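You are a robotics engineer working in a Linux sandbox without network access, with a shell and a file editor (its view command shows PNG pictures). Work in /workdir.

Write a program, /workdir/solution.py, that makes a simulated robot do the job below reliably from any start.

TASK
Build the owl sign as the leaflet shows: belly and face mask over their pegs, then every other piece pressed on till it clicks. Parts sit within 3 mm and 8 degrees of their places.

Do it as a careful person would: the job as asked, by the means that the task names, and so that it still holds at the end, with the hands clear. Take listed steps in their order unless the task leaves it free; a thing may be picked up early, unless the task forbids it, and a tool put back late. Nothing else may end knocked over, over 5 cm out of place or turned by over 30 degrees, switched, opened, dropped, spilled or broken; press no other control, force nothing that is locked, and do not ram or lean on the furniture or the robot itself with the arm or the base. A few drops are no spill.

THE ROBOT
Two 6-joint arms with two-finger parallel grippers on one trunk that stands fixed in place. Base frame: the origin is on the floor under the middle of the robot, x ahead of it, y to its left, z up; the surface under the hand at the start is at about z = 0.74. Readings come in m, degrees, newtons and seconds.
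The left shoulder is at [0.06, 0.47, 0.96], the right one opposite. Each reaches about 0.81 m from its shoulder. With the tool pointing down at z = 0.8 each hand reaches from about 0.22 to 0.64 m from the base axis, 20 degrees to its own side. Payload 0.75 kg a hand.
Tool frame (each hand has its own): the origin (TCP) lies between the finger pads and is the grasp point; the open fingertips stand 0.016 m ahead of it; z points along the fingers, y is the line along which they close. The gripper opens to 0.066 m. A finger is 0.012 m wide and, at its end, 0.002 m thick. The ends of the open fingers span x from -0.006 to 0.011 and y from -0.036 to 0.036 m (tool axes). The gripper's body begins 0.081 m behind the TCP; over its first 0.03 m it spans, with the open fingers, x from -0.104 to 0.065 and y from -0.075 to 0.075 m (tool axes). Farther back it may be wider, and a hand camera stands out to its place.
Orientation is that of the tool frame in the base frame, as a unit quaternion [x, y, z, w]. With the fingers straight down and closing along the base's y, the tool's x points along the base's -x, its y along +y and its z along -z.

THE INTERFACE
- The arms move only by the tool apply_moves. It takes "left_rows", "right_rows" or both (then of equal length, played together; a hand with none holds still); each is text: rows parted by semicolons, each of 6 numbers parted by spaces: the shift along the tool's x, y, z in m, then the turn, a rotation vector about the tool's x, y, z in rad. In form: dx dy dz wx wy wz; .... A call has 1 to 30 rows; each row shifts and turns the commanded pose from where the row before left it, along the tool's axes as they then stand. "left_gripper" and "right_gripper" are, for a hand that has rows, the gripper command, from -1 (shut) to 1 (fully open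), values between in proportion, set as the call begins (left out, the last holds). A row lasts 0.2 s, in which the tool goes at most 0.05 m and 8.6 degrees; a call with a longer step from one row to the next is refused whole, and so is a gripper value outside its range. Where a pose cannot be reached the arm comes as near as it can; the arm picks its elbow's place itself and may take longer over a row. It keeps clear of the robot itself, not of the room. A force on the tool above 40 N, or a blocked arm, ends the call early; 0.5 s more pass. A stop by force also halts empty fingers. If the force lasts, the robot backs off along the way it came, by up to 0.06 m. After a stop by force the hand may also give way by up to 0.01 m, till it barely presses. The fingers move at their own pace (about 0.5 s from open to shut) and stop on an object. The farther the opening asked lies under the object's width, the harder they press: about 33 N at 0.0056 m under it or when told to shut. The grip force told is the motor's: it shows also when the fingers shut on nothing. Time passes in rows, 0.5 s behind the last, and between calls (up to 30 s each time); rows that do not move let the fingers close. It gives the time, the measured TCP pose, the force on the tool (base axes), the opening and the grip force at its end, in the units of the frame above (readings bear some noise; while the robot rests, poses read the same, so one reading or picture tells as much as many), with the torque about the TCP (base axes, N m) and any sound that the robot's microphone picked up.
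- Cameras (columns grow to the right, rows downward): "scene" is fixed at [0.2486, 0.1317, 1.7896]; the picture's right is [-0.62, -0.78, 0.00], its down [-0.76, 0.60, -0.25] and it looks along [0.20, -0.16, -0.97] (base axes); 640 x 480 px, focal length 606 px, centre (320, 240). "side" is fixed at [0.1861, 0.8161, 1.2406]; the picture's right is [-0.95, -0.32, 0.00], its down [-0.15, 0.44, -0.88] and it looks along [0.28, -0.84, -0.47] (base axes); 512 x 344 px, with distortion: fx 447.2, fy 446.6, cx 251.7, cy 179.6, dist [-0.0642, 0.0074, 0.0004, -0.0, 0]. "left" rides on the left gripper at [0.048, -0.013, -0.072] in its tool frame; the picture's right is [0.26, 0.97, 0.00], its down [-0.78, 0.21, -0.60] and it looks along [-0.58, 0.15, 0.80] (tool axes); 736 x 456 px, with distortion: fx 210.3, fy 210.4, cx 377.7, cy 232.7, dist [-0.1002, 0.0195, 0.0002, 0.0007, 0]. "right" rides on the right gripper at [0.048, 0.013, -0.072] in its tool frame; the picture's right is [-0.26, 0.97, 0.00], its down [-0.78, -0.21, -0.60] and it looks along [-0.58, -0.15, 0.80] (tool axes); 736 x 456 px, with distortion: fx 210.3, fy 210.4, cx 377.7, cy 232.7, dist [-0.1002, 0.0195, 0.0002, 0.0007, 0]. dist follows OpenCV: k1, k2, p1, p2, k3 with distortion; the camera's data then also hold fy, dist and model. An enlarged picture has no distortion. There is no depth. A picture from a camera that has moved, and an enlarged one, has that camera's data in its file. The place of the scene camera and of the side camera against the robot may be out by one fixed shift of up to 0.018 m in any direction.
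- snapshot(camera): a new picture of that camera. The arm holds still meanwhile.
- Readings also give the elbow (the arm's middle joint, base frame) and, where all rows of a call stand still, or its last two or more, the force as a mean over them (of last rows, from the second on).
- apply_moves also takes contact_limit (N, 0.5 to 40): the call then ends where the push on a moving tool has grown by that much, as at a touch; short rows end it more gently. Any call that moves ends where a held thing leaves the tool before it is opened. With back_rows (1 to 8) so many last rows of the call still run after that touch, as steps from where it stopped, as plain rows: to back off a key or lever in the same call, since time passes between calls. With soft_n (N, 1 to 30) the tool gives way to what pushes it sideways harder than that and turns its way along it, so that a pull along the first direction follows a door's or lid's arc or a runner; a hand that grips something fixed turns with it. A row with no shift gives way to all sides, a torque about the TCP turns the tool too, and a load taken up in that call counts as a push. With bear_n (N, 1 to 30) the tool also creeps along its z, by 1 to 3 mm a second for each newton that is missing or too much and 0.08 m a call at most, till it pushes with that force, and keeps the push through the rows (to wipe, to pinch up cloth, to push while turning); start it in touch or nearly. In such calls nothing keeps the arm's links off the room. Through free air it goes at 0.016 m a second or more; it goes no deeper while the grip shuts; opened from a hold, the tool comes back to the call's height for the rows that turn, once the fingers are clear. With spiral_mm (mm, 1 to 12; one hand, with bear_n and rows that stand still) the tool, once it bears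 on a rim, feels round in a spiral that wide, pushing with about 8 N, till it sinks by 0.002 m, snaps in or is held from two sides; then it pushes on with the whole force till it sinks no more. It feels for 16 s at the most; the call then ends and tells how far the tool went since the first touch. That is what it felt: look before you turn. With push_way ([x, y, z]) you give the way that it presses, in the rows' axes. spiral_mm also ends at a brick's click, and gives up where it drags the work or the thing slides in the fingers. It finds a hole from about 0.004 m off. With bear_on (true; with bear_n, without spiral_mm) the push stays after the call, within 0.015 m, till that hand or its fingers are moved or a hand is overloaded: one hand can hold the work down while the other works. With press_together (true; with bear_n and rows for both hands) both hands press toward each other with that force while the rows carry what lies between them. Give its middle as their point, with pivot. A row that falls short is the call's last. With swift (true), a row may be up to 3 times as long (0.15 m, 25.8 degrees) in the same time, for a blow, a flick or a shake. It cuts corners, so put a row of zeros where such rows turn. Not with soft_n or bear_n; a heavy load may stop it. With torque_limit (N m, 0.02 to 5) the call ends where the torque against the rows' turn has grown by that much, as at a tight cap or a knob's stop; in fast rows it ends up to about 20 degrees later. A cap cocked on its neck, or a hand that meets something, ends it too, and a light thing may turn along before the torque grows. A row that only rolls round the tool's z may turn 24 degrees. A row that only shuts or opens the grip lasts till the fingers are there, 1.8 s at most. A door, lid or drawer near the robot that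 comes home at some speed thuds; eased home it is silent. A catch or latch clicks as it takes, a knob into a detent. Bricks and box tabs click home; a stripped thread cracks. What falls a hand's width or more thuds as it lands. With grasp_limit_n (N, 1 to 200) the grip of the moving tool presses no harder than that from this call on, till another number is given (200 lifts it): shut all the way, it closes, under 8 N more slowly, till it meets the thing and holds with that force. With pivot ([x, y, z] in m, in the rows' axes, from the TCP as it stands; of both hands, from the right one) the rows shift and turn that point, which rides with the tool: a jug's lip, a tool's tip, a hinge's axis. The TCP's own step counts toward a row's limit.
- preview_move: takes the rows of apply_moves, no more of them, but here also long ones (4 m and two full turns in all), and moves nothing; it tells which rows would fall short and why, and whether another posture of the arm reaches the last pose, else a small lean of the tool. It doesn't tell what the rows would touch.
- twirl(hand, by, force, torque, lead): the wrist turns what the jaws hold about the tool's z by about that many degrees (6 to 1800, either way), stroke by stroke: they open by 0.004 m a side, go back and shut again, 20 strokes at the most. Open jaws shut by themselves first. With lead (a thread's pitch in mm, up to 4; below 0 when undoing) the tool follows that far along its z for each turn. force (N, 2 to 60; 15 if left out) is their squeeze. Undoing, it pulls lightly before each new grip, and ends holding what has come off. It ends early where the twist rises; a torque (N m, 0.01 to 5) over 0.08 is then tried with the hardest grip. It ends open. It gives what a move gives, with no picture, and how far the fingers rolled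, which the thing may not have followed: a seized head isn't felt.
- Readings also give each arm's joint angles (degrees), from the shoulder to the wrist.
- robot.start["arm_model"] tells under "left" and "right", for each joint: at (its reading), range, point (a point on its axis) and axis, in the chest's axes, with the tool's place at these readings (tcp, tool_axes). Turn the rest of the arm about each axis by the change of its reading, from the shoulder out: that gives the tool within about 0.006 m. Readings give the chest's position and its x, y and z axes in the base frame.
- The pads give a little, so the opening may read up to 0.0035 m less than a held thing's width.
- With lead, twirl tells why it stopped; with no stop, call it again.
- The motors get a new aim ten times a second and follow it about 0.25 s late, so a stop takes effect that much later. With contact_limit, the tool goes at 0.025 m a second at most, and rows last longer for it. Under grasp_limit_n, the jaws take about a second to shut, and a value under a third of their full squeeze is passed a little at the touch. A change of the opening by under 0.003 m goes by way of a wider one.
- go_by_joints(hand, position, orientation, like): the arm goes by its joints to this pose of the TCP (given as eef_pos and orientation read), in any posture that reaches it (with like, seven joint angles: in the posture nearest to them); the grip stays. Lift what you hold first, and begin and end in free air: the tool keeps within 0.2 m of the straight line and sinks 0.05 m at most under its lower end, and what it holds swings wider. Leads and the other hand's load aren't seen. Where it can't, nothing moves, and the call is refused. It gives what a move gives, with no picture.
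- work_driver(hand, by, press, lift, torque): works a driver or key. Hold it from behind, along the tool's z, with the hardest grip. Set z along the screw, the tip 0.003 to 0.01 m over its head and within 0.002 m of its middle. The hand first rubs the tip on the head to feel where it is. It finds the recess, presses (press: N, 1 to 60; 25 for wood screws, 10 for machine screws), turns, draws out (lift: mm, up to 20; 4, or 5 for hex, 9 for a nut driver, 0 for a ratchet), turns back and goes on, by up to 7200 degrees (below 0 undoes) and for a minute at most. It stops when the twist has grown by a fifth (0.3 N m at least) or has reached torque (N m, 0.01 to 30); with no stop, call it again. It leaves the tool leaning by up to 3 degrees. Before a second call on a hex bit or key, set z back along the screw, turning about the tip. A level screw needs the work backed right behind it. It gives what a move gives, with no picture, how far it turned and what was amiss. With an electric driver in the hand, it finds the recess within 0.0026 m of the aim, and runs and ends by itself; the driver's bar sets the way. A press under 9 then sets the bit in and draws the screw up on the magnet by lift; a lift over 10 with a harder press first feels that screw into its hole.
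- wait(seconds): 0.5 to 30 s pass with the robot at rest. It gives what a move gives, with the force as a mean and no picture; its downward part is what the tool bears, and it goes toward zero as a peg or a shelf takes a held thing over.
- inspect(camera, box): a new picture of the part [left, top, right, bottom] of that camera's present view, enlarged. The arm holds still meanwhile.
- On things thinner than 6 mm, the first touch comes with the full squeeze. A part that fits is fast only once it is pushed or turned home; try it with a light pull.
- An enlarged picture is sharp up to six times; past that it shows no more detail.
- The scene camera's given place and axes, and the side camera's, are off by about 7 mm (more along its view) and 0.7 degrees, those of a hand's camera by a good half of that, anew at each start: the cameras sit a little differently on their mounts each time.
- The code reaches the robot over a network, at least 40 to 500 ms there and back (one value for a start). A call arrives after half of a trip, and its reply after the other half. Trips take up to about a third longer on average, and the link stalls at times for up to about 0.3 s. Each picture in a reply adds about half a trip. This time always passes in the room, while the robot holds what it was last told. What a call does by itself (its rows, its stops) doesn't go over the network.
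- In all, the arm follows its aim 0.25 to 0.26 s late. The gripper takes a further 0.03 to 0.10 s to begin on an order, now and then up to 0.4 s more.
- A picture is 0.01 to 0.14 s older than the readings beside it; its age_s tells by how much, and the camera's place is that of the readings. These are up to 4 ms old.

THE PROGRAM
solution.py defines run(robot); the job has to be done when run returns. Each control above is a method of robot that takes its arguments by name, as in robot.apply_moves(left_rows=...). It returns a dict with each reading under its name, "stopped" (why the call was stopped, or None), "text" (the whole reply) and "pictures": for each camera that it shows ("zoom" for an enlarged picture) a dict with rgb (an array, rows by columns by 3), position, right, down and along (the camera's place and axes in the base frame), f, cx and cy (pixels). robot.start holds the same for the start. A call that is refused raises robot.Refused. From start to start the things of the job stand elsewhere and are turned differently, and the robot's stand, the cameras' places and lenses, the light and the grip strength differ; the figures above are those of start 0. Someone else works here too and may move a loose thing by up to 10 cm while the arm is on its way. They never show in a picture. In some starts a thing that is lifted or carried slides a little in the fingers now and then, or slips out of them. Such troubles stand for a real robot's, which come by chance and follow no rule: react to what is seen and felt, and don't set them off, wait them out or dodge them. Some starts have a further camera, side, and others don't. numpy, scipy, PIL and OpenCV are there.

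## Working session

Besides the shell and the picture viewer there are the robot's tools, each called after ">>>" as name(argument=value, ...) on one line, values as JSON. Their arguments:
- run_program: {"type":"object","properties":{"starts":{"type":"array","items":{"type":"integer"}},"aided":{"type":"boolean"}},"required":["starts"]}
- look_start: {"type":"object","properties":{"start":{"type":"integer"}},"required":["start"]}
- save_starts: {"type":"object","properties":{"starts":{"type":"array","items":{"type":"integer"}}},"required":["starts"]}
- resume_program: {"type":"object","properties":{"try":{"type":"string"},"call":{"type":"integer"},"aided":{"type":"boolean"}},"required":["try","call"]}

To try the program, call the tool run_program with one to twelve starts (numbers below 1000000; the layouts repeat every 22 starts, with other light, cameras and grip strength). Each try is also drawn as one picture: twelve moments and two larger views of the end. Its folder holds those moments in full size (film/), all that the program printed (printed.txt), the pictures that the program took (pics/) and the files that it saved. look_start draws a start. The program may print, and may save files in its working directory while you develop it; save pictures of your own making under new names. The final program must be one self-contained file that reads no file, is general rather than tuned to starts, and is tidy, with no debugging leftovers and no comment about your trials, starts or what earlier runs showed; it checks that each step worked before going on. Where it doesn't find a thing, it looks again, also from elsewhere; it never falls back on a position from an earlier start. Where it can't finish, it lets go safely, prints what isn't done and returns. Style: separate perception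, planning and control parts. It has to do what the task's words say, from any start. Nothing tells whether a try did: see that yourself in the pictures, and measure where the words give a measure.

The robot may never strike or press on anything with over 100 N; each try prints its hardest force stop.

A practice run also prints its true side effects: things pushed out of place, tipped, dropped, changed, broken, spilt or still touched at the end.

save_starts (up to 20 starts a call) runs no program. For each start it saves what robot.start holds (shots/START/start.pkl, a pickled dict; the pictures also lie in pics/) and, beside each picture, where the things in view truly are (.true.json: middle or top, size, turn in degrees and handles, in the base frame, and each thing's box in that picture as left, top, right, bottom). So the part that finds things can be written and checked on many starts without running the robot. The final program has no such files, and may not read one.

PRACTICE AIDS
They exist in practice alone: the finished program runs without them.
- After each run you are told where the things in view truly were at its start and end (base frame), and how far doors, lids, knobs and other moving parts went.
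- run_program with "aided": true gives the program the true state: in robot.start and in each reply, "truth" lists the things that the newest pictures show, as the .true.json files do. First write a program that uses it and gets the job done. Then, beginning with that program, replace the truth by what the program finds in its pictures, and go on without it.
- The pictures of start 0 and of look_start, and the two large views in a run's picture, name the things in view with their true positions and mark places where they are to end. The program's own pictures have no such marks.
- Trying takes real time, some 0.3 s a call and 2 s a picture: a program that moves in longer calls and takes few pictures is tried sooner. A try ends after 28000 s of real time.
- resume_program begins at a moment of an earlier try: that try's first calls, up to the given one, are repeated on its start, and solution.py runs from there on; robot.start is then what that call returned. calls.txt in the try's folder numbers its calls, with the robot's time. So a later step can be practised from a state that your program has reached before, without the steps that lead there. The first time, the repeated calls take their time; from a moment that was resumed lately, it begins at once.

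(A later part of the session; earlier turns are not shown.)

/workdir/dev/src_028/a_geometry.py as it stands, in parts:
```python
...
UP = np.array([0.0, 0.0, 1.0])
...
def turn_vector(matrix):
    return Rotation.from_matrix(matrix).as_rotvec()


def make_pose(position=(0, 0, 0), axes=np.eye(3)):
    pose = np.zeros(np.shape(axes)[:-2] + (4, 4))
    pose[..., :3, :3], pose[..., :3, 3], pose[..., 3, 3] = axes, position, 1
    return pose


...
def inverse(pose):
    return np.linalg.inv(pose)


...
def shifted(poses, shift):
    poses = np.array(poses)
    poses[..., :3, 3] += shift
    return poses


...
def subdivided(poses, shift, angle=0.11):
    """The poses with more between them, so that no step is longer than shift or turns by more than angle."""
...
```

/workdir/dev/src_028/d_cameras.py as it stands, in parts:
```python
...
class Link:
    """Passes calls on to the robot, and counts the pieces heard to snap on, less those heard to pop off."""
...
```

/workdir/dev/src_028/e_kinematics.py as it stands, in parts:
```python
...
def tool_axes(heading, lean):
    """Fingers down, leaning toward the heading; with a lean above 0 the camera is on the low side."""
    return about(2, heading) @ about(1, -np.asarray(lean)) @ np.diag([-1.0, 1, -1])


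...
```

View /workdir/runs/035_start911/film.png

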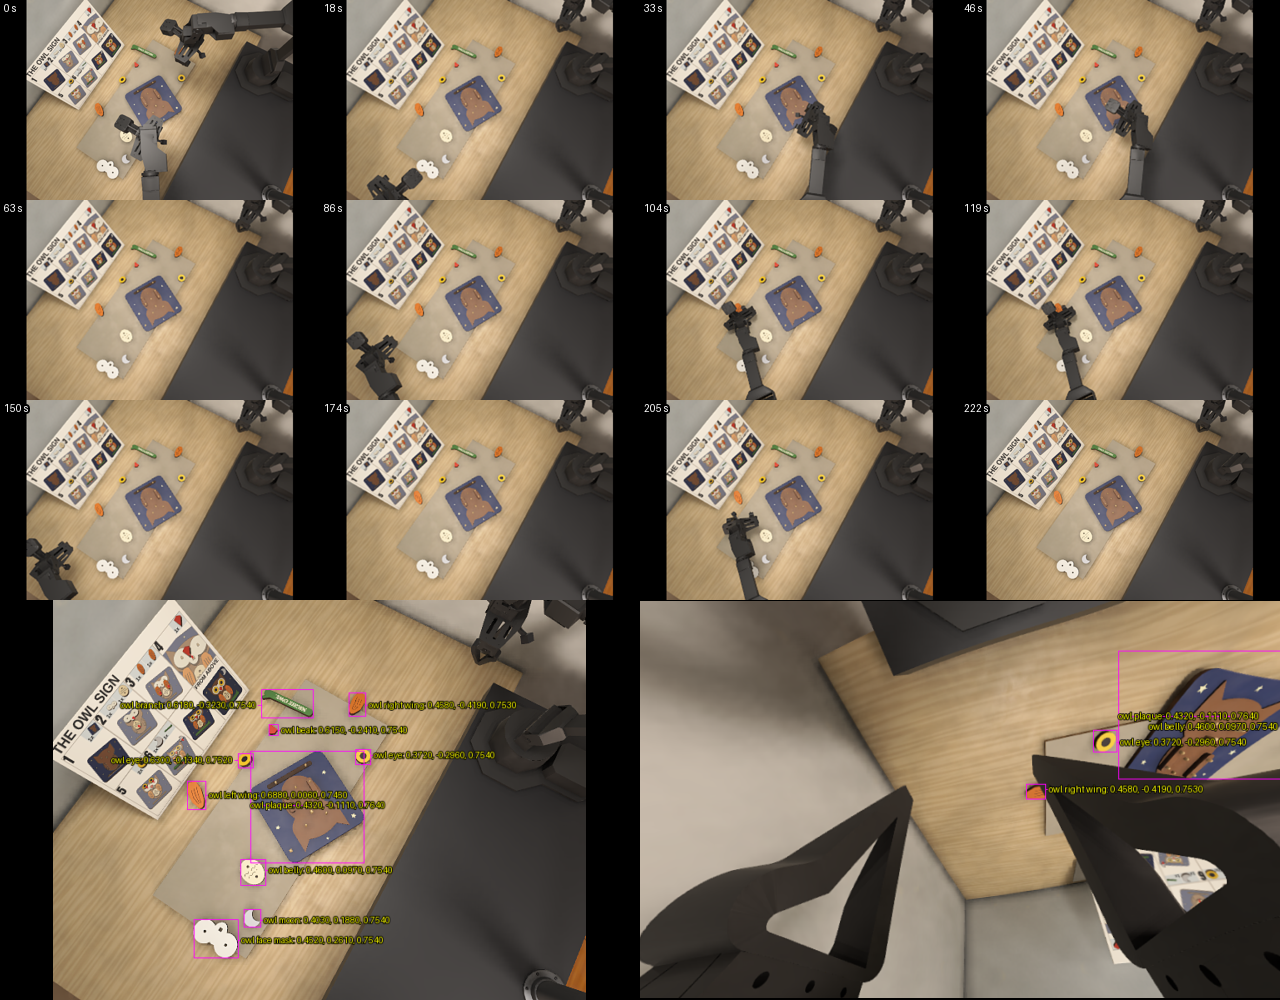

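```bash
cd /workdir && cat > dev/exp15.py <<'E'
def run(robot):
    link = Link(robot) if False else None
    r = robot.snapshot(camera="scene")
    show = lambda r: print([(t['centre'], t['yaw']) for t in r['truth'] if 'left wing' in t['name']] if isinstance(r['truth'], list) else r['truth'])
    show(r)
    r = robot.wait(seconds=0.5)
    here = make_pose(r['left_eef_pos'], Rotation.from_quat(r['left_orientation']).as_matrix())
    goal = make_pose((0.637, 0.06, 0.88), tool_axes(np.radians(-35), np.radians(44)))
    path = subdivided([here, make_pose((0.5, 0.35, 0.98), tool_axes(np.radians(-15), np.radians(30))), goal], 0.03)
    steps = inverse(path[:-1]) @ path[1:]
    for i in range(0, len(steps), 6):
        rows = ";".join(" ".join(f"{v:.6f}" for v in (*s[:3, 3], *turn_vector(s[:3, :3]))) for s in steps[i:i + 6])
        r = robot.apply_moves(left_rows=rows); print(r['left_eef_pos'], r['stopped'])
        show(robot.snapshot(camera="scene"))
    show(robot.snapshot(camera="left"))
E
cat dev/build.sh; dev/build.sh dev/exp15.py; grep -n "def subdivided" -A14 src/a_geometry.py; sed -n 60,70p runs/035_start911/calls.txt
```

```text
#!/bin/bash
# build.sh [extra files...] : solution.py = src + extras
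cd /workdir; cat src/*.py "$@" > solution.py; python3 -c "import ast;ast.parse(open('solution.py').read())" && wc -l solution.py
2108 solution.py
67:def subdivided(poses, shift, angle=0.11):
68-    """The poses with more between them, so that no step is longer than shift or turns by more than angle."""
69-    finer = [poses[0]]
70-    for before, after in zip(poses, poses[1:]):
71-        step = difference(after, before)
72-        count = 1 + int(max(norm(step[:3]) / shift, norm(step[3:]) / angle))
73-        finer += [nudged(before, step * (k + 1) / count) for k in range(count)]
74-    return np.array(finer)
75-
76-
77-def turned_about(poses, vectors, points):
78-    """Each pose turned by its rotation vector about its point."""
79-    turns = Rotation.from_rotvec(vectors).as_matrix()
80-    poses = np.array(poses)
81-    poses[..., :3, 3] = points + np.einsum("...ij,...j->...i", turns, poses[..., :3, 3] - points)
60 132.1 s inspect
61 132.6 s inspect
62 133.0 s inspect
63 133.4 s inspect
64 133.9 s inspect
65 134.3 s inspect
66 149.7 s apply_moves
67 153.7 s apply_moves
68 154.0 s inspect
69 155.4 s inspect
70 163.4 s apply_moves
```

>>> resume_program(try="035_start911", call=65, aided=true)

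```text
start 911: the program ran to its end; ended at 145 s after 11 calls; force stops 0; side effects: none; picture: runs/036_start911/film.png
truly, at the start (base frame, m): owl plaque middle [0.432, -0.11, 0.764], turned 62.0 degrees; owl belly middle [0.46, 0.097, 0.754], turned 74.0 degrees; owl face mask middle [0.452, 0.261, 0.754], turned -1.0 degrees; owl branch middle [0.618, -0.323, 0.754], turned 0.0 degrees; owl right wing middle [0.458, -0.419, 0.753], turned -178.0 degrees; owl left wing middle [0.645, 0.056, 0.751], turned -118.0 degrees; owl beak middle [0.615, -0.241, 0.754], turned 60.0 degrees; owl eye middle [0.372, -0.296, 0.754], turned -17.0 degrees; owl eye middle [0.63, -0.134, 0.752], turned -103.0 degrees; owl moon middle [0.403, 0.188, 0.754], turned 78.0 degrees; beige work board middle [0.492, -0.072, 0.744], turned -92.0 degrees
truly, at the end (base frame, m): owl plaque middle [0.432, -0.11, 0.764], turned 62.0 degrees; owl belly middle [0.46, 0.097, 0.754], turned 74.0 degrees; owl face mask middle [0.452, 0.261, 0.754], turned -1.0 degrees; owl branch middle [0.618, -0.323, 0.754], turned 0.0 degrees; owl right wing middle [0.458, -0.419, 0.753], turned -178.0 degrees; owl left wing middle [0.646, 0.057, 0.751], turned -117.0 degrees; owl beak middle [0.615, -0.241, 0.754], turned 60.0 degrees; owl eye middle [0.372, -0.296, 0.754], turned -17.0 degrees; owl eye middle [0.63, -0.134, 0.752], turned -103.0 degrees; owl moon middle [0.403, 0.188, 0.754], turned 78.0 degrees; beige work board middle [0.492, -0.072, 0.744], turned -92.0 degrees; owl sign leaflet middle [0.83, -0.102, 0.873], turned -90.0 degrees
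[([0.646, 0.057, 0.751], -117.0)]
[0.3793, 0.4319, 0.9957] None
[([0.646, 0.057, 0.751], -117.0)]
[0.5079, 0.3291, 0.9674] None
[([0.646, 0.057, 0.751], -117.0)]
[0.5773, 0.185, 0.9159] None
[([0.646, 0.057, 0.751], -117.0)]
[0.6368, 0.0654, 0.8717] None
[([0.646, 0.057, 0.751], -117.0)]
[([0.646, 0.057, 0.751], -117.0)]
```

```bash
cd /workdir && cat > dev/exp15.py <<'E'
def run(robot):
    show = lambda r: print([(t['centre'], t['yaw']) for t in r['truth'] if 'left wing' in t['name']] if isinstance(r['truth'], list) else r['truth'])
    print(robot.start['text'][:600])
    show(robot.snapshot(camera="left"))
E
dev/build.sh dev/exp15.py
```

```text
2097 solution.py
```

>>> resume_program(try="035_start911", call=67, aided=true)

```text
start 911: the program ran to its end; ended at 153 s after 1 calls; force stops 0; side effects: none; picture: runs/037_start911/film.png
truly, at the start (base frame, m): owl plaque middle [0.432, -0.11, 0.764], turned 62.0 degrees; owl belly middle [0.46, 0.097, 0.754], turned 74.0 degrees; owl face mask middle [0.452, 0.261, 0.754], turned -1.0 degrees; owl branch middle [0.618, -0.323, 0.754], turned 0.0 degrees; owl right wing middle [0.458, -0.419, 0.753], turned -178.0 degrees; owl left wing middle [0.645, 0.056, 0.751], turned -118.0 degrees; owl beak middle [0.615, -0.241, 0.754], turned 60.0 degrees; owl eye middle [0.372, -0.296, 0.754], turned -17.0 degrees; owl eye middle [0.63, -0.134, 0.752], turned -103.0 degrees; owl moon middle [0.403, 0.188, 0.754], turned 78.0 degrees; beige work board middle [0.492, -0.072, 0.744], turned -92.0 degrees
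truly, at the end (base frame, m): owl plaque middle [0.432, -0.11, 0.764], turned 62.0 degrees; owl belly middle [0.46, 0.097, 0.754], turned 74.0 degrees; owl face mask middle [0.452, 0.261, 0.754], turned -1.0 degrees; owl branch middle [0.618, -0.323, 0.754], turned 0.0 degrees; owl right wing middle [0.458, -0.419, 0.753], turned -178.0 degrees; owl left wing middle [0.687, 0.006, 0.745], turned -135.0 degrees; owl beak middle [0.615, -0.241, 0.754], turned 60.0 degrees; owl eye middle [0.372, -0.296, 0.754], turned -17.0 degrees; owl eye middle [0.63, -0.134, 0.752], turned -103.0 degrees; owl moon middle [0.403, 0.188, 0.754], turned 78.0 degrees; beige work board middle [0.492, -0.072, 0.744], turned -92.0 degrees; owl sign leaflet middle [0.83, -0.102, 0.873], turned -90.0 degrees
time: 152.1
left_eef_pos: [0.6476, 0.065, 0.7933]
left_orientation: [0.198, 0.911, -0.134, 0.336]
left_ft_force: [-5.2, 3.0, 1.4]
left_mean force: [-4.84, 3.15, 1.32]
left_ft_torque: [0.02, 0.07, 0.0]
left_gripper_width: 0.0662
left_grip_force: 0.0
left_joint angles: [34.7, 63.9, 0.0, 45.1, -0.9, 28.7, 10.7]
left_elbow: [0.3028, 0.3042, 1.0393]
right_eef_pos: [0.2472, -0.5287, 1.0214]
right_orientation: [0.0, 1.0, 0.004, 0.01]
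right_ft_force: [-0.1, 0.3, 0.3]
right_mean force: [-0.02, -0.04, 0.19]
right_ft_torque: [-0.01, -0.01, 0.02]
right_gripper_width: 0.0659
right_grip_force: 0.1
right_joi
[([0.687, 0.006, 0.745], -135.0)]
```

```bash
cd /workdir && cat > dev/exp15.py <<'E'
def run(robot):
    show = lambda r: print([(t['centre'], t['yaw']) for t in r['truth'] if 'left wing' in t['name']] if isinstance(r['truth'], list) else r['truth'])
    r = robot.start
    here = make_pose(r['left_eef_pos'], Rotation.from_quat(r['left_orientation']).as_matrix()); print(here[:3, 3])
    show(robot.snapshot(camera="left"))
    goal = make_pose((0.6476, 0.065, 0.815), Rotation.from_quat([0.198, 0.911, -0.134, 0.336]).as_matrix())
    path = subdivided([here, shifted(goal, 0.03 * UP), goal], 0.03)
    steps = inverse(path[:-1]) @ path[1:]
    for i in [*range(0, len(steps) - 8, 20), *range(len(steps) - 8, len(steps))]:
        part = steps[i:len(steps) - 8] if i < len(steps) - 8 else steps[i:i + 1]
        rows = ";".join(" ".join(f"{v:.6f}" for v in (*s[:3, 3], *turn_vector(s[:3, :3]))) for s in part)
        r = robot.apply_moves(left_rows=rows); print(r['left_eef_pos'], r['stopped'], end=' ')
        show(robot.snapshot(camera="left"))
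    robot.wait(seconds=2); show(robot.snapshot(camera="left"))
E
dev/build.sh dev/exp15.py
```

```text
2107 solution.py
```

>>> resume_program(try="035_start911", call=66, aided=true)

```text
start 911: the program ran to its end; ended at 165 s after 21 calls; force stops 0; side effects: none; picture: runs/038_start911/film.png
truly, at the start (base frame, m): owl plaque middle [0.432, -0.11, 0.764], turned 62.0 degrees; owl belly middle [0.46, 0.097, 0.754], turned 74.0 degrees; owl face mask middle [0.452, 0.261, 0.754], turned -1.0 degrees; owl branch middle [0.618, -0.323, 0.754], turned 0.0 degrees; owl right wing middle [0.458, -0.419, 0.753], turned -178.0 degrees; owl left wing middle [0.645, 0.056, 0.751], turned -118.0 degrees; owl beak middle [0.615, -0.241, 0.754], turned 60.0 degrees; owl eye middle [0.372, -0.296, 0.754], turned -17.0 degrees; owl eye middle [0.63, -0.134, 0.752], turned -103.0 degrees; owl moon middle [0.403, 0.188, 0.754], turned 78.0 degrees; beige work board middle [0.492, -0.072, 0.744], turned -92.0 degrees
truly, at the end (base frame, m): owl plaque middle [0.432, -0.11, 0.764], turned 62.0 degrees; owl belly middle [0.46, 0.097, 0.754], turned 74.0 degrees; owl face mask middle [0.452, 0.261, 0.754], turned -1.0 degrees; owl branch middle [0.618, -0.323, 0.754], turned 0.0 degrees; owl right wing middle [0.458, -0.419, 0.753], turned -178.0 degrees; owl left wing middle [0.687, 0.006, 0.745], turned -135.0 degrees; owl beak middle [0.615, -0.241, 0.754], turned 60.0 degrees; owl eye middle [0.372, -0.296, 0.754], turned -17.0 degrees; owl eye middle [0.63, -0.134, 0.752], turned -103.0 degrees; owl moon middle [0.403, 0.188, 0.754], turned 78.0 degrees; beige work board middle [0.492, -0.072, 0.744], turned -92.0 degrees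; owl sign leaflet middle [0.83, -0.102, 0.873], turned -90.0 degrees
[0.6372 0.2923 0.9215]
[([0.646, 0.057, 0.751], -117.0)]
[0.6407, 0.2163, 0.8942] None [([0.646, 0.057, 0.751], -117.0)]
[0.6429, 0.1918, 0.886] None [([0.646, 0.057, 0.751], -117.0)]
[0.6438, 0.1655, 0.8777] None [([0.646, 0.057, 0.751], -117.0)]
[0.6453, 0.1418, 0.8687] None [([0.646, 0.057, 0.751], -117.0)]
[0.6467, 0.1167, 0.8602] None [([0.646, 0.057, 0.751], -117.0)]
[0.6492, 0.0912, 0.8517] None [([0.646, 0.057, 0.751], -117.0)]
[0.6508, 0.0661, 0.8433] None [([0.646, 0.057, 0.751], -117.0)]
[0.6512, 0.0652, 0.8285] None [([0.687, 0.006, 0.745], -135.0)]
[0.652, 0.0645, 0.816] None [([0.687, 0.006, 0.745], -135.0)]
[([0.687, 0.006, 0.745], -135.0)]
```

```bash
cd /workdir
awk 'length>120{print FILENAME": "FNR": "length}' src/*.py; cat src/a_geometry.py src/b_models.py
```

```text
src/b_models.py: 167: 121
src/d_search.py: 77: 121
src/i_task.py: 60: 122
import contextlib
import copy
import functools
import itertools

import numpy as np
import cv2
from scipy.ndimage import maximum_filter1d
from scipy.optimize import least_squares, lsq_linear
from scipy.spatial.transform import Rotation

MM = 0.001
UP = np.array([0.0, 0.0, 1.0])


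# ----------------------------------------------------------------------------
# Geometry: poses are 4 x 4 matrices, lengths are metres, angles are radians
# ----------------------------------------------------------------------------

def turn(vector):
    return cv2.Rodrigues(np.asarray(vector, float))[0]


def turn_vector(matrix):
    return Rotation.from_matrix(matrix).as_rotvec()


def make_pose(position=(0, 0, 0), axes=np.eye(3)):
    pose = np.zeros(np.shape(axes)[:-2] + (4, 4))
    pose[..., :3, :3], pose[..., :3, 3], pose[..., 3, 3] = axes, position, 1
    return pose


def flat_pose(x, y, z, yaw=0.0):
    return make_pose((x, y, z), turn(yaw * UP))


def inverse(pose):
    return np.linalg.inv(pose)


def apply(pose, points):
    return np.asarray(points) @ pose[:3, :3].T + pose[:3, 3]


def apply_each(poses, points):
    """The points as carried by each of the poses."""
    return points @ np.swapaxes(poses[..., :3, :3], -1, -2) + poses[..., None, :3, 3]


def shifted(poses, shift):
    poses = np.array(poses)
    poses[..., :3, 3] += shift
    return poses


def nudged(pose, step):
    """The pose shifted by step[:3] and turned about its own origin by step[3:]."""
    return make_pose(pose[:3, 3] + step[:3], turn(step[3:]) @ pose[:3, :3])


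def difference(pose, base):
    """The step that nudges base onto pose."""
    return np.r_[pose[:3, 3] - base[:3, 3], turn_vector(pose[:3, :3] @ base[:3, :3].T)]


def subdivided(poses, shift, angle=0.11):
    """The poses with more between them, so that no step is longer than shift or turns by more than angle."""
    finer = [poses[0]]
    for before, after in zip(poses, poses[1:]):
        step = difference(after, before)
        count = 1 + int(max(norm(step[:3]) / shift, norm(step[3:]) / angle))
        finer += [nudged(before, step * (k + 1) / count) for k in range(count)]
    return np.array(finer)


def turned_about(poses, vectors, points):
    """Each pose turned by its rotation vector about its point."""
    turns = Rotation.from_rotvec(vectors).as_matrix()
    poses = np.array(poses)
    poses[..., :3, 3] = points + np.einsum("...ij,...j->...i", turns, poses[..., :3, 3] - points)
    poses[..., :3, :3] = turns @ poses[..., :3, :3]
    return poses


def yaw_of(pose):
    return np.arctan2(pose[1, 0] - pose[0, 1], pose[0, 0] + pose[1, 1])


def tilt_of(pose):
    return np.arccos(np.clip(pose[2, 2], -1, 1))


def levelled(pose):
    return flat_pose(*pose[:3, 3], yaw_of(pose))


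def angle_between(a, b):
    return np.arccos(np.clip(np.sum(unit(a) * unit(b), -1), -1, 1))


def wrapped(angle):
    return (angle + np.pi) % (2 * np.pi) - np.pi


def norm(vectors):
    return np.linalg.norm(vectors, axis=-1)


def unit(vectors):
    return vectors / np.maximum(norm(vectors), 1e-12)[..., None]


def with_z(points, z):
    points = np.asarray(points, float)
    return np.concatenate([points, np.broadcast_to(z, points.shape[:-1])[..., None]], -1)


def centroid(corners):
    """The middle and the area of a polygon."""
    moments = cv2.moments(np.asarray(corners, np.float32))
    return np.array([moments["m10"], moments["m01"]]) / max(moments["m00"], 1e-9), moments["m00"]


# Flat shapes are signed distance functions of points in millimetres.

def ellipse(x, y, a, b=None):
    radii = np.array([a, b or a], float)

    def distance(p):
        q = (p - (x, y)) / radii + 1e-9
        return norm(q) * (norm(q) - 1) / norm(q / radii)
    return distance


def polygon(corners, radius=0.0):
    """A polygon, or a line if it has two corners, widened by radius."""
    corners = np.asarray(corners, float)

    def distance(p):
        nearest = np.full(p.shape[:-1], np.inf)
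        inside = np.zeros(p.shape[:-1], bool)
        for a, b in zip(corners, np.roll(corners, -1, 0)):
            edge, q = b - a, p - a
            along = np.clip(q @ edge / (edge @ edge), 0, 1)
            nearest = np.minimum(nearest, norm(q - along[..., None] * edge))
            if edge[1]:
                inside ^= (((a[1] > p[..., 1]) != (b[1] > p[..., 1]))
                           & (q[..., 0] < q[..., 1] * edge[0] / edge[1]))
        return np.where(inside, -nearest, nearest) - radius
    return distance


def box(x, y, width, height, radius=0.0):
    def distance(p):
        q = np.abs(p - (x, y)) - (width / 2 - radius, height / 2 - radius)
        return norm(np.maximum(q, 0)) + np.minimum(q.max(-1), 0) - radius
    return distance


def star(x, y, radius, waist=0.42):
    angles = np.pi / 2 + np.arange(10) * np.pi / 5
    radii = radius * np.tile([1, waist], 5)
    return polygon(np.c_[x + radii * np.cos(angles), y + radii * np.sin(angles)])


def union(*shapes):
    return lambda p: np.min([shape(p) for shape in shapes], axis=0)


def without(shape, *cuts):
    return lambda p: np.max([shape(p)] + [-cut(p) for cut in cuts], axis=0)


def mirrored(shape):
    return lambda p: shape(p * (-1, 1))


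def slope(shape, p, step=0.01):
    return np.stack([shape(p + d) - shape(p - d) for d in step * np.eye(2)], -1) / (2 * step)


def outlines(shape, extent, spacing):
    """The shape's closed borders, each as evenly spaced points in millimetres."""
    cell = 0.5
    axis = np.arange(-extent, extent, cell)
    inside = shape(np.stack(np.meshgrid(axis, axis), -1)) < 0
    borders = []
    for contour in cv2.findContours(inside.astype(np.uint8), cv2.RETR_LIST, cv2.CHAIN_APPROX_NONE)[0]:
        points = contour[:, 0] * cell - extent
        if len(points) < 12:
            continue
        for resample in (True, False):
            for _ in range(3):
                points = points - shape(points)[:, None] * unit(slope(shape, points))
            if resample:
                ring = np.vstack([points, points[:1]])
                length = np.r_[0, np.cumsum(norm(np.diff(ring, axis=0)))]
                stops = np.linspace(0, length[-1], max(12, int(length[-1] / spacing)), endpoint=False)
                points = np.c_[np.interp(stops, length, ring[:, 0]), np.interp(stops, length, ring[:, 1])]
        borders.append(points)
    return borders


# ----------------------------------------------------------------------------
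# The kit: shapes in millimetres, with z = 0 on a thing's coloured top
# ----------------------------------------------------------------------------

THICKNESS = 10 * MM
PEG_LENGTH = 8 * MM


class Face:
    """A level face of one colour, and the edge of it that pictures show."""

    def __init__(self, shape, top, bottom, edge=None):
        self.shape, self.top, self.bottom, self.edge = shape, top, bottom, edge or shape


class Model:
    """Points and outward normals along the edges of a thing's faces, and along the foot of its wall.

    The colour of the top runs down the outer wall by the height of the band. Edges that face a rare way weigh more.
    """

    def __init__(self, faces, extent, spacing, shade, feet, band=0.0):
        self.shade, self.floor = shade, -band
        rows = []
        for number, face in enumerate(faces):
            for rank, border in enumerate(sorted(outlines(face.edge, extent, spacing), key=len, reverse=True)):
                normals = unit(slope(face.edge, border))
                aside = 0.5 * normals[:, ::-1] * (-1, 1)
                smooth = np.sum(unit(slope(face.edge, border + aside))
                                * unit(slope(face.edge, border - aside)), 1) > 0.85
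                for is_foot in range(2 if feet and rank == 0 else 1):
                    height, paint = (face.bottom, 0) if is_foot else (face.top, band * (rank == 0))
                    rows += [(*point * MM, height * MM, *normal, 0, number, paint, is_foot)
                             for point, normal in zip(border[smooth], normals[smooth])]
        rows = np.array(rows)
        self.points, self.normals, self.face_index = rows[:, :3], rows[:, 3:6], rows[:, 6].astype(int)
        self.band, self.is_foot = rows[:, 7], rows[:, 8] > 0
        squares = self.normals[:, :2] ** 2
        self.weights = np.mean(squares / squares.mean(0), 1) * np.where(self.is_foot, 0.3, 1.0)
        axis = np.arange(-extent, extent, 2 * spacing)
        grid = np.stack(np.meshgrid(axis, axis), -1).reshape(-1, 2)
        self.inner_points = [with_z(grid[face.shape(grid) < -2.5], face.top) * MM for face in faces]
        self.neighbours = np.array([np.argsort(norm(self.inner_points[face] - point))[:21]
                                    for face, point in zip(self.face_index, self.points)])

    def top_at(self, place):
        """A sparser model of the top alone, moved to this place."""
        moved, keep = copy.copy(self), np.flatnonzero(~self.is_foot)[::3]
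        for name in ("points", "normals", "face_index", "band", "is_foot", "weights", "neighbours"):
            setattr(moved, name, getattr(self, name)[keep])
        moved.points, moved.normals = apply(place, moved.points), moved.normals @ place[:3, :3].T
        moved.inner_points = [apply(place, points) for points in self.inner_points]
        moved.floor = self.floor + place[2, 3]
        return moved


class Kind:
    """One sort of piece: its outline, colour, sockets, engraved lines, and the outline that fingers meet."""

    def __init__(self, name, shape, tint, sockets, cuts=(), lines=(), clicks=True, felt=None):
        self.name, self.shape, self.tint, self.clicks = name, shape, tint, clicks
        self.engraving = with_z(np.reshape(lines, (-1, 2)), 0.0) * MM
        self.sockets = with_z(sockets, -10.0) * MM
        self.model = Model([Face(without(shape, *cuts), 0, -10)], 80, 1.0, 0.35, feet=True, band=2 * MM * clicks)
        self.ring, self.felt_ring = (with_z(outlines(s, 80, 2.0)[0], 0.0) * MM for s in (shape, felt or shape))
        self.middle, self.area = centroid(self.ring[:, :2] / MM)
        self.middle = with_z(self.middle, 0.0) * MM
        self.radius = norm(self.ring - self.middle).max()

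    def solid(self, pose):
        """The lower and the upper ring of the piece at this pose."""
        return apply(pose, np.stack([self.ring - THICKNESS * UP, self.ring]))


WING_SHAPE = polygon([(-6, 27), (0.2, 27.8), (8.1, 13.6), (8.3, -12.9), (0, -31), (-5.7, -20.4), (-9.6, 9)], 8)
FEATHERS = np.array([np.linspace(a, b, 10) for x, tip in ((-8, -3.7), (-1, -0.2), (6, 3.3))
                     for a, b in (((x, 19), (x + 2.5, -3)), ((x + 2.5, -3), (tip, -25.5)))])
SCALLOPS = [(x + 4.7 * np.cos(a), y - 4.7 * np.sin(a)) for a in np.linspace(0.3, np.pi - 0.3, 7)
            for x, y in ((-11, 8.3), (0, 8.3), (11, 8.3), (-16, -1.7), (-5.5, -1.7), (5.5, -1.7), (16, -1.7))]
BELLY = Kind("belly", ellipse(0, 0, 26, 33), "white", [(0, 16), (0, -16)],
             [ellipse(0, 16, 3.3), ellipse(0, -16, 3.3)], SCALLOPS, clicks=False)
MASK = Kind("face mask", union(ellipse(29, 0, 26.5), ellipse(-29, 0, 26.5), ellipse(0, -12, 17, 27)), "white",
            [(29, 0), (-29, 0), (0, -22)],
            [ellipse(29, 0, 3.3), ellipse(-29, 0, 3.3), box(0, -22, 8.3, 8.3)], clicks=False)
RIGHT_WING = Kind("right wing", WING_SHAPE, "orange", [(0.3, 15.4), (0.3, -18.6)], lines=FEATHERS)
LEFT_WING = Kind("left wing", mirrored(WING_SHAPE), "orange", [(-0.3, 15.4), (-0.3, -18.6)],
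                 lines=FEATHERS * (-1, 1))
BEAK = Kind("beak", polygon([(0, 12.84), (9.92, 7.69), (0, -13.04), (-9.92, 7.69)], 1.69), "red", [(0, 2.3)])
EYE = Kind("eye", ellipse(0, 0, 18.5), "yellow", [(0, 0)], [ellipse(0, 0, 9)])
MOON = Kind("moon", without(ellipse(0, 0, 20), ellipse(-16.72, 5.71, 16.43)), "white", [(8, 0)],
            felt=without(ellipse(0, 0, 20), ellipse(-22.9, 7.8, 16.43)))
BRANCH = Kind("branch", union(box(0, 0, 150, 20, 8), polygon([(53.8, 6), (70, 17)], 4)), "green",
              [(-52, 0), (36, 0)])
KINDS = (BELLY, MASK, LEFT_WING, RIGHT_WING, BEAK, EYE, MOON, BRANCH)

EAR = polygon([(39.3, 78.2), (64, 100), (64, 44.4)])
BODY = union(ellipse(0, 46, 64, 40), ellipse(0, -18, 50, 64), EAR, mirrored(EAR))
BAR = box(-4, -89, 130, 12, 5)
BASE = box(0, 0, 216, 220, 20)
PADS = [box(x, -27, 14, 56, 6) for x in (-37, 37)]
STARS = union(*[star(x, y, radius + 0.25, 0.43) for x, y, radius in
                [(-85, 85, 7), (0, 99, 4), (-88, 20, 5), (90, 12, 6), (-82, -50, 6), (86, -40, 4)]])
SKY = without(BASE, BODY, BAR)
PLAQUE = Model([Face(SKY, 0, -10, BASE), Face(SKY, 0, 0, lambda p: -STARS(p)), Face(BODY, 3, 0), Face(BAR, 3, 0)],
               115, 2.0, 0.7, feet=False)

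PEGS = [(ellipse(x, y, 3), top) for x, y, top in
        [(-29, 46, 21), (29, 46, 21), (0, -20, 11), (0, -52, 11), (-37, -10, 21), (-37, -44, 21), (37, -10, 21),
         (37, -44, 21), (-52, -89, 11), (36, -89, 11)]] + [(box(0, 24, 8, 8), 21), (box(92, 78, 8, 8), 8)]
BOARD = box(0, 0, 270, 680)
LEAFLET = box(125, 0, 250, 420)

# The leaflet's steps: each piece, and where its top ends up on the plaque.
STEPS = [(kind, flat_pose(x * MM, y * MM, z * MM)) for kind, x, y, z in [
    (BELLY, 0, -36, 13), (MASK, 0, 46, 13), (LEFT_WING, -36.7, -25.4, 23), (RIGHT_WING, 36.7, -25.4, 23),
    (BEAK, 0, 21.7, 23), (EYE, -29, 46, 23), (EYE, 29, 46, 23), (MOON, 84, 78, 10), (BRANCH, 0, -89, 13)]]


def prism(shape, extent, bottom, top, spacing=3.0):
    ring = outlines(shape, extent, spacing)[0]
    return np.stack([with_z(ring, float(bottom)), with_z(ring, float(top))]) * MM


def slab(x, y, bottom, top):
    ring = [(x[0], y[0]), (x[1], y[0]), (x[1], y[1]), (x[0], y[1])]
    return np.stack([with_z(ring, bottom), with_z(ring, top)]) * MM


PLAQUE_LAYERS = [prism(BASE, 115, -10, 0, 8), prism(BODY, 115, 0, 3), prism(BAR, 115, 0, 3)]
PLAQUE_STUDS = [prism(pad, 60, 3, 13) for pad in PADS] + [prism(peg, 100, 0, top) for peg, top in PEGS]
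BOARD_THICKNESS = 9 * MM
BOARD_SLAB = slab((-135, 135), (-340, 340), -9.0, 0.0)
LEAFLET_HALF_WIDTH, LEAFLET_SLOPE = 0.215, 0.3


def mounted(plaque, done):
    """The solids that stand on the plaque at this pose once these steps are done."""
    return [apply(plaque, stud) for stud in PLAQUE_STUDS] + [kind.solid(plaque @ place) for kind, place in done]


# The gripper in the tool frame. Each finger is a wedge whose end is a short edge along x.
FULL_OPENING = 0.066
TIP = np.array([3, 0, 16]) * MM
TIP_HALF_WIDTH = 5 * MM
FINGER_SECTIONS = [((16, -2, 8, 0, 2), (-40, -21, 20, 4, 25)), ((-38, -21, 20, 4, 27), (-58, -21, 24, 4, 30)),
                   ((-58, -30, 10, 4, 40), (-70, -60, 10, 4, 60))]
HAND_BLOCKS = [slab((-104, 65), (-75, 75), -81.0, -111.0), slab((35, 62), (-30, 30), -62.0, -81.0),
               slab((-60, 60), (-60, 60), -111.0, -240.0)]


def finger_solids(opening):
    return [np.array([[(x, side * (opening / 2 / MM + y), z) for x, y in ((x0, y0), (x1, y0), (x1, y1), (x0, y1))]
                      for z, x0, x1, y0, y1 in section]) * MM for section in FINGER_SECTIONS for side in (-1, 1)]


def surface_points(rings, fractions, per_side):
    """Points on the walls of a four-sided solid."""
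    levels = rings[0] + np.reshape(fractions, (-1, 1, 1)) * (rings[1] - rings[0])
    steps = np.arange(per_side)[:, None, None, None] / per_side
    return (levels + steps * (np.roll(levels, 1, 1) - levels)).reshape(-1, 3)


FINGER_POINTS = np.vstack([surface_points(rings, [0, 0.06, 0.15, 0.3, 0.55, 1], 2) for rings in finger_solids(0)[:2]])
FINGER_SIDES = np.repeat([[0, -0.5, 0], [0, 0.5, 0]], len(FINGER_POINTS) // 2, 0)
HAND_POINTS = np.vstack([surface_points(rings, [0, 1], 5 if rank == 0 else 2) for rank, rings in enumerate(HAND_BLOCKS)])


def finger_points(openings):
    return FINGER_POINTS + np.asarray(openings)[..., None, None] * FINGER_SIDES
```

```bash
cd /workdir && cat src/c_vision.py src/d_cameras.py
```

```text
# ----------------------------------------------------------------------------
# Perception: fitting the models to the edges in pictures
# ----------------------------------------------------------------------------

class View:
    """An enlarged picture, which has no distortion, and the pose of its camera."""

    def __init__(self, picture, pose=None):
        self.rgb = np.asarray(picture["rgb"], np.float32)
        self.height, self.width = self.rgb.shape[:2]
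        self.focal = np.array([picture["f"], picture.get("fy", picture["f"])], float)
        self.centre = np.array([picture["cx"], picture["cy"]]) - 0.5
        axes = np.array([picture["right"], picture["down"], picture["along"]]).T
        self.given_pose = make_pose(picture["position"], Rotation.from_matrix(axes).as_matrix())
        self.pose = self.given_pose if pose is None else pose
        self.blocked = np.zeros(self.rgb.shape[:2], np.uint8)
        self.foreground = []

    @property
    def eye(self):
        return self.pose[:3, 3]

    def project(self, points):
        local = (points - self.eye) @ self.pose[:3, :3]
        return self.centre + self.focal * local[..., :2] / np.maximum(local[..., 2:], 0.005)

    def rays(self, pixels):
        return with_z((pixels - self.centre) / self.focal, 1.0) @ self.pose[:3, :3].T

    def on_level(self, pixels, z):
        """Where the rays through these pixels meet the level plane at height z."""
        rays = self.rays(pixels)
        return self.eye + rays * ((z - self.eye[2]) / np.minimum(rays[..., 2:], -0.05))

    def colours(self, pixels):
        pixels = np.asarray(pixels, np.float32)
        grid = pixels if pixels.ndim == 3 else pixels[:, None]
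        found = cv2.remap(self.rgb, grid, None, cv2.INTER_LINEAR, borderMode=cv2.BORDER_REPLICATE)
        return found.reshape(pixels.shape[:-1] + (3,))

    def shows(self, pixels, blocked=None, margin=4):
        blocked = self.blocked if blocked is None else blocked
        limit = np.array([self.width, self.height]) - 1
        column, row = np.moveaxis(np.clip(np.rint(pixels), 0, limit).astype(int), -1, 0)
        return np.all((pixels > margin) & (pixels < limit - margin), -1) & (blocked[row, column] == 0)

    def cover(self, solids=(), plane=None):
        """The pixels that are missing, or lie behind the foreground or these solids, as far as over the plane."""
        blocked = self.blocked.copy()
        for group, margin in ((solids, 3), (self.foreground, 2 + int(0.012 * self.focal[0]))):
            behind = np.zeros_like(blocked)
            for rings in group if plane is None else parts_over(plane, group):
                fill_solid(behind, *np.clip(self.project(rings), -5000, 5000).round().astype(np.int32))
            blocked |= cv2.dilate(behind, np.ones((2 * margin + 1,) * 2, np.uint8))
        return blocked


def fill_solid(image, lower, upper):
    for ring in (lower, upper):
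        cv2.fillPoly(image, [ring], 1)
    for wall in np.stack([lower, upper, np.roll(upper, 1, 0), np.roll(lower, 1, 0)], 1):
        cv2.fillConvexPoly(image, wall, 1)


def parts_over(plane, solids):
    """What rises over the plane z = 0 of this pose, of solids that are each a lower and an upper ring."""
    for lower, upper in solids:
        low, high = ((ring - plane[:3, 3]) @ plane[:3, 2] for ring in (lower, upper))
        if max(low.max(), high.max()) > 2.5 * MM:
            share = np.clip(-low / np.maximum(high - low, 1e-6), 0, 1)
            yield np.stack([lower + share[:, None] * (upper - lower), upper])


def log_colour(rgb):
    return np.log(rgb + 14.0)


def seen_logs(view, points, blocked=None):
    pixels = view.project(points)
    pixels = pixels[view.shows(pixels, blocked)]
    return log_colour(view.colours(pixels)) if len(pixels) else np.zeros((0, 3))


def likeness(colours, reference, shade):
    """From 0 to 1, how well log colours agree with a reference that may be shaded by this much."""
    gap = colours - reference
    brightness = gap.mean(-1)
    hue = norm(gap - brightness[..., None])
    return np.exp(-0.5 * ((hue / 0.17) ** 2 + (brightness / shade) ** 2))


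def face_colours(view, blocked, model, pose):
    """For each point of a model's outline, its face's log colour as a whole and as it is lit near that point."""
    colours = np.zeros((len(model.points), 2, 3))
    for number, inner in enumerate(model.inner_points):
        pixels = view.project(apply(pose, inner))
        logs, shows = log_colour(view.colours(pixels)), view.shows(pixels, blocked)
        if shows.any():
            chosen, whole = model.face_index == number, np.median(logs[shows], 0)
            gap = np.median(((logs - whole) * shows[:, None])[model.neighbours[chosen]], 1)
            brightness = gap.mean(1, keepdims=True)
            colours[chosen, 0] = whole
            colours[chosen, 1] = whole + np.clip(brightness, -1.2, 0.4) + np.clip(gap - brightness, -0.12, 0.12)
    return colours


class Edges:
    """Points of a model's outline and where one view shows them, given what hides its top and its foot."""

    def __init__(self, view, hidden, model, pose, reach):
        self.view = view
        normals = model.normals @ pose[:3, :3].T
        sight = unit(view.eye - apply(pose, model.points))
        facing = np.sum(normals * sight, -1)
        band = model.band * (facing > 0)
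        points = model.points - band[:, None] * UP
        world = apply(pose, points)
        pixels = view.project(world)
        tangents = view.project(world + MM * np.cross(pose[:3, 2], normals)) - pixels
        across = unit(tangents[:, ::-1] * (-1, 1))
        scale = view.focal[0] / np.maximum((world - view.eye) @ view.pose[:3, 2], 0.005)
        foot_shows = view.shows(pixels, hidden[-1]) & (facing * THICKNESS * scale > 4)
        keep = np.where(model.is_foot, foot_shows, view.shows(pixels, hidden[0])) & (sight @ pose[:3, 2] > 0.1)
        self.points, self.across, self.scale = points[keep], across[keep], scale[keep]
        self.pixels, self.is_foot, self.weights = pixels[keep], model.is_foot[keep], model.weights[keep]
        self.strength = np.zeros(keep.sum())
        if keep.any():
            shade = np.where(band * facing * scale > 1.5, 0.8, model.shade)
            self._search(face_colours(view, hidden[0], model, pose)[keep], shade[keep, None], reach)

    def _search(self, colours, shade, reach):
        """Along each normal, take the best step from the face's colour to any other."""
        reach = np.clip(reach * self.scale, 2.5, 45)[:, None]
        half = int(np.ceil(reach.max())) + 6
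        steps = np.arange(-half, half + 1.0)
        line = self.pixels[:, None] + steps[:, None] * self.across[:, None]
        along = self.across[:, None, ::-1] * (-1, 1)
        profile = np.mean([self.view.colours(line + side * along) for side in (-1, 0, 1)], 0)
        logs = log_colour(profile)
        at = lambda values, offset: values[:, 6 + offset:len(steps) - 6 + offset]
        change = norm(np.gradient(profile, axis=1))
        like = np.maximum(*(likeness(logs, colours[:, None, k], shade) for k in (0, 1)))
        inside = np.maximum(at(like, -2), at(like, -3))
        outside = (at(like, 2) + at(like, 4) + at(like, 6)) / 3
        darkness = np.clip((colours[:, 0].max() - at(logs, -2).max(-1)) / 0.8, 0, 1)
        brightening = at(logs, 2).mean(-1) > at(logs, -2).mean(-1)
        fitting = np.where(self.is_foot[:, None], darkness * brightening, inside * (1 - 0.7 * outside))
        contrast = norm(at(logs, 2) - at(logs, -2))
        peak = (at(change, 0) >= at(change, -1)) & (at(change, 0) > at(change, 1))
        sharpness = at(change, 0) / (at(change, 0) + 5)
        score = fitting * peak * sharpness * np.minimum(contrast / 0.4, 1)
        offsets = steps[6:-6]
        best = np.argmax(score * np.exp(-0.7 * (offsets / reach) ** 2) * (np.abs(offsets) <= reach + 0.5), 1)
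        rows = np.arange(len(best))
        before, middle, after = (at(change, k)[rows, best] for k in (-1, 0, 1))
        fraction = np.clip(0.5 * (before - after) / np.minimum(before - 2 * middle + after, -1e-6), -0.5, 0.5)
        self.strength = np.clip(score[rows, best] / 0.25 - 0.2, 0, 1)
        self.pixels = self.pixels + (offsets[best] + fraction)[:, None] * self.across


class Fit:
    """A pose, the share and number of visible outline points that confirm it, and their relative error."""

    def __init__(self, pose, support=0.0, count=0, error=np.inf):
        self.pose, self.support, self.count, self.error = pose, support, count, error


def fit_edges(models, view, pose, reach, leeway, solids=(), axes=np.eye(3)):
    """Refine the pose of models that are fixed to each other, starting within reach of the truth.

    leeway holds the standard deviations, along and about the axes, by which it may differ from the start.
    """
    prior = pose
    whiten = np.kron(np.eye(2), axes.T) / np.array(leeway)[:, None]
    stiffness = whiten.T @ whiten
    hidden = {floor: [view.cover(solids, pose @ flat_pose(0, 0, floor))] for floor in {m.floor for m in models}}
    if models[0].is_foot.any():
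        hidden[models[0].floor].append(view.cover(solids))
    probes = np.diag([1e-5] * 3 + [1e-4] * 3)
    reaches = [reach]
    while reaches[-1] > 0.8 * MM:
        reaches.append(reaches[-1] * 0.55)
    for reach in reaches + reaches[-1:]:
        edges = [Edges(view, hidden[model.floor], model, pose, reach) for model in models]
        points, pixels, across, is_foot, weights, scale, strength = (
            np.concatenate([getattr(e, name) for e in edges])
            for name in ("points", "pixels", "across", "is_foot", "weights", "scale", "strength"))
        if np.sum(strength > 0.5) < 8:
            return Fit(pose)
        misses = lambda at: np.sum((view.project(apply(at, points)) - pixels) * across, -1)
        residual = misses(pose)
        jacobian = np.stack([(misses(nudged(pose, p)) - residual) / p.sum() for p in probes], 1)
        for width in (1.2, 0.7, 0.45):
            limit = np.maximum(width * np.minimum(reach * scale, 45), 1.3)
            trust = strength * weights * np.maximum(1 - (residual / limit) ** 2, 0) ** 2
            weight = trust / np.maximum(np.maximum(0.5, 0.25 * limit), 0.2 * MM * scale) ** 2
            normal = jacobian.T @ (weight[:, None] * jacobian) + stiffness
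            step = -np.linalg.solve(normal, jacobian.T @ (weight * residual) + stiffness @ difference(pose, prior))
            pose = nudged(pose, step)
            residual = misses(pose)
    agrees = (np.abs(residual) < np.maximum(1.0, 0.25 * MM * scale)) & (strength > 0.3)
    error = np.sqrt(np.sum(trust * (residual / np.maximum(1.0, 0.25 * MM * scale)) ** 2) / max(trust.sum(), 1e-6))
    return Fit(pose, np.average(agrees, weights=weights), int(np.sum(agrees & ~is_foot)), error)


# ----------------------------------------------------------------------------
# Perception: taking pictures and listening
# ----------------------------------------------------------------------------

class Setback(Exception):
    """A step did not go as planned; it can be tried again."""


class Link:
    """Passes calls on to the robot, and counts the pieces heard to snap on, less those heard to pop off."""

    def __init__(self, robot):
        self.robot, self.start, self.clicks = robot, robot.start, 0

    def call(self, name, **arguments):
        try:
            reply = getattr(self.robot, name)(**arguments)
        except self.robot.Refused as refusal:
            raise Setback(f"{name} was refused: {refusal}")
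        heard = " ".join(line for line in reply["text"].splitlines() if line.startswith("heard"))
        self.clicks += heard.count("snap") - heard.count("pop")
        return reply


class Camera:
    """Takes enlarged pictures of chosen parts of a camera's view."""

    def __init__(self, link, name):
        self.link, self.name = link, name
        picture = link.start["pictures"][name]
        self.lens = View(picture)
        self.distortion = np.array(picture.get("dist", np.zeros(5)), float)
        self.size = np.array([self.lens.width, self.lens.height], float)

    def pixels(self, local):
        """Where the plain, distorted picture shows these points of the camera's frame."""
        flat = np.clip(local[:, :2] / np.maximum(local[:, 2:], 0.01), -1.7, 1.7)
        squared = np.sum(flat ** 2, 1, keepdims=True)
        k1, k2, _, _, k3 = self.distortion
        return self.lens.centre + self.lens.focal * flat * (1 + squared * (k1 + squared * (k2 + squared * k3)))

    def enlarge(self, low, high):
        span = self.size * np.clip(np.max((high - low) / self.size), 1 / 6, 1)
        corner = np.clip((low + high - span) / 2, 0, self.size - span)
        box = np.rint(np.r_[corner, corner + span]).astype(int).tolist()
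        return View(self.link.call("inspect", camera=self.name, box=box)["pictures"]["zoom"])

    def mosaic(self, local, zoom):
        """One view of all these points of the camera's frame, pieced together from enlarged pictures."""
        pixels = self.pixels(local)
        low, high = np.clip(pixels.min(0), 0, self.size), np.clip(pixels.max(0), 0, self.size)
        counts = np.maximum(np.ceil((high - low) * zoom / self.size), 1).astype(int)
        cell = (high - low) / counts
        tiles = [self.enlarge(low + cell * place - 3, low + cell * (place + np.ones(2)) + 3)
                 for place in np.ndindex(*counts)]
        whole = copy.copy(tiles[0])
        corners = np.array([(np.array([[0, 0], [t.width, t.height]]) - t.centre) / t.focal for t in tiles])
        whole.centre = -corners[:, 0].min(0) * whole.focal
        whole.width, whole.height = (corners[:, 1].max(0) * whole.focal + whole.centre).astype(int)
        whole.rgb = np.zeros((whole.height, whole.width, 3), np.float32)
        whole.blocked = np.ones((whole.height, whole.width), np.uint8)
        for tile in tiles:
            scale = whole.focal / tile.focal
            warp = np.c_[np.diag(scale), whole.centre - scale * tile.centre]
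            for source, target in ((tile.rgb, whole.rgb), (tile.blocked, whole.blocked)):
                cv2.warpAffine(source, warp, (whole.width, whole.height), target, borderMode=cv2.BORDER_TRANSPARENT)
        return whole
```

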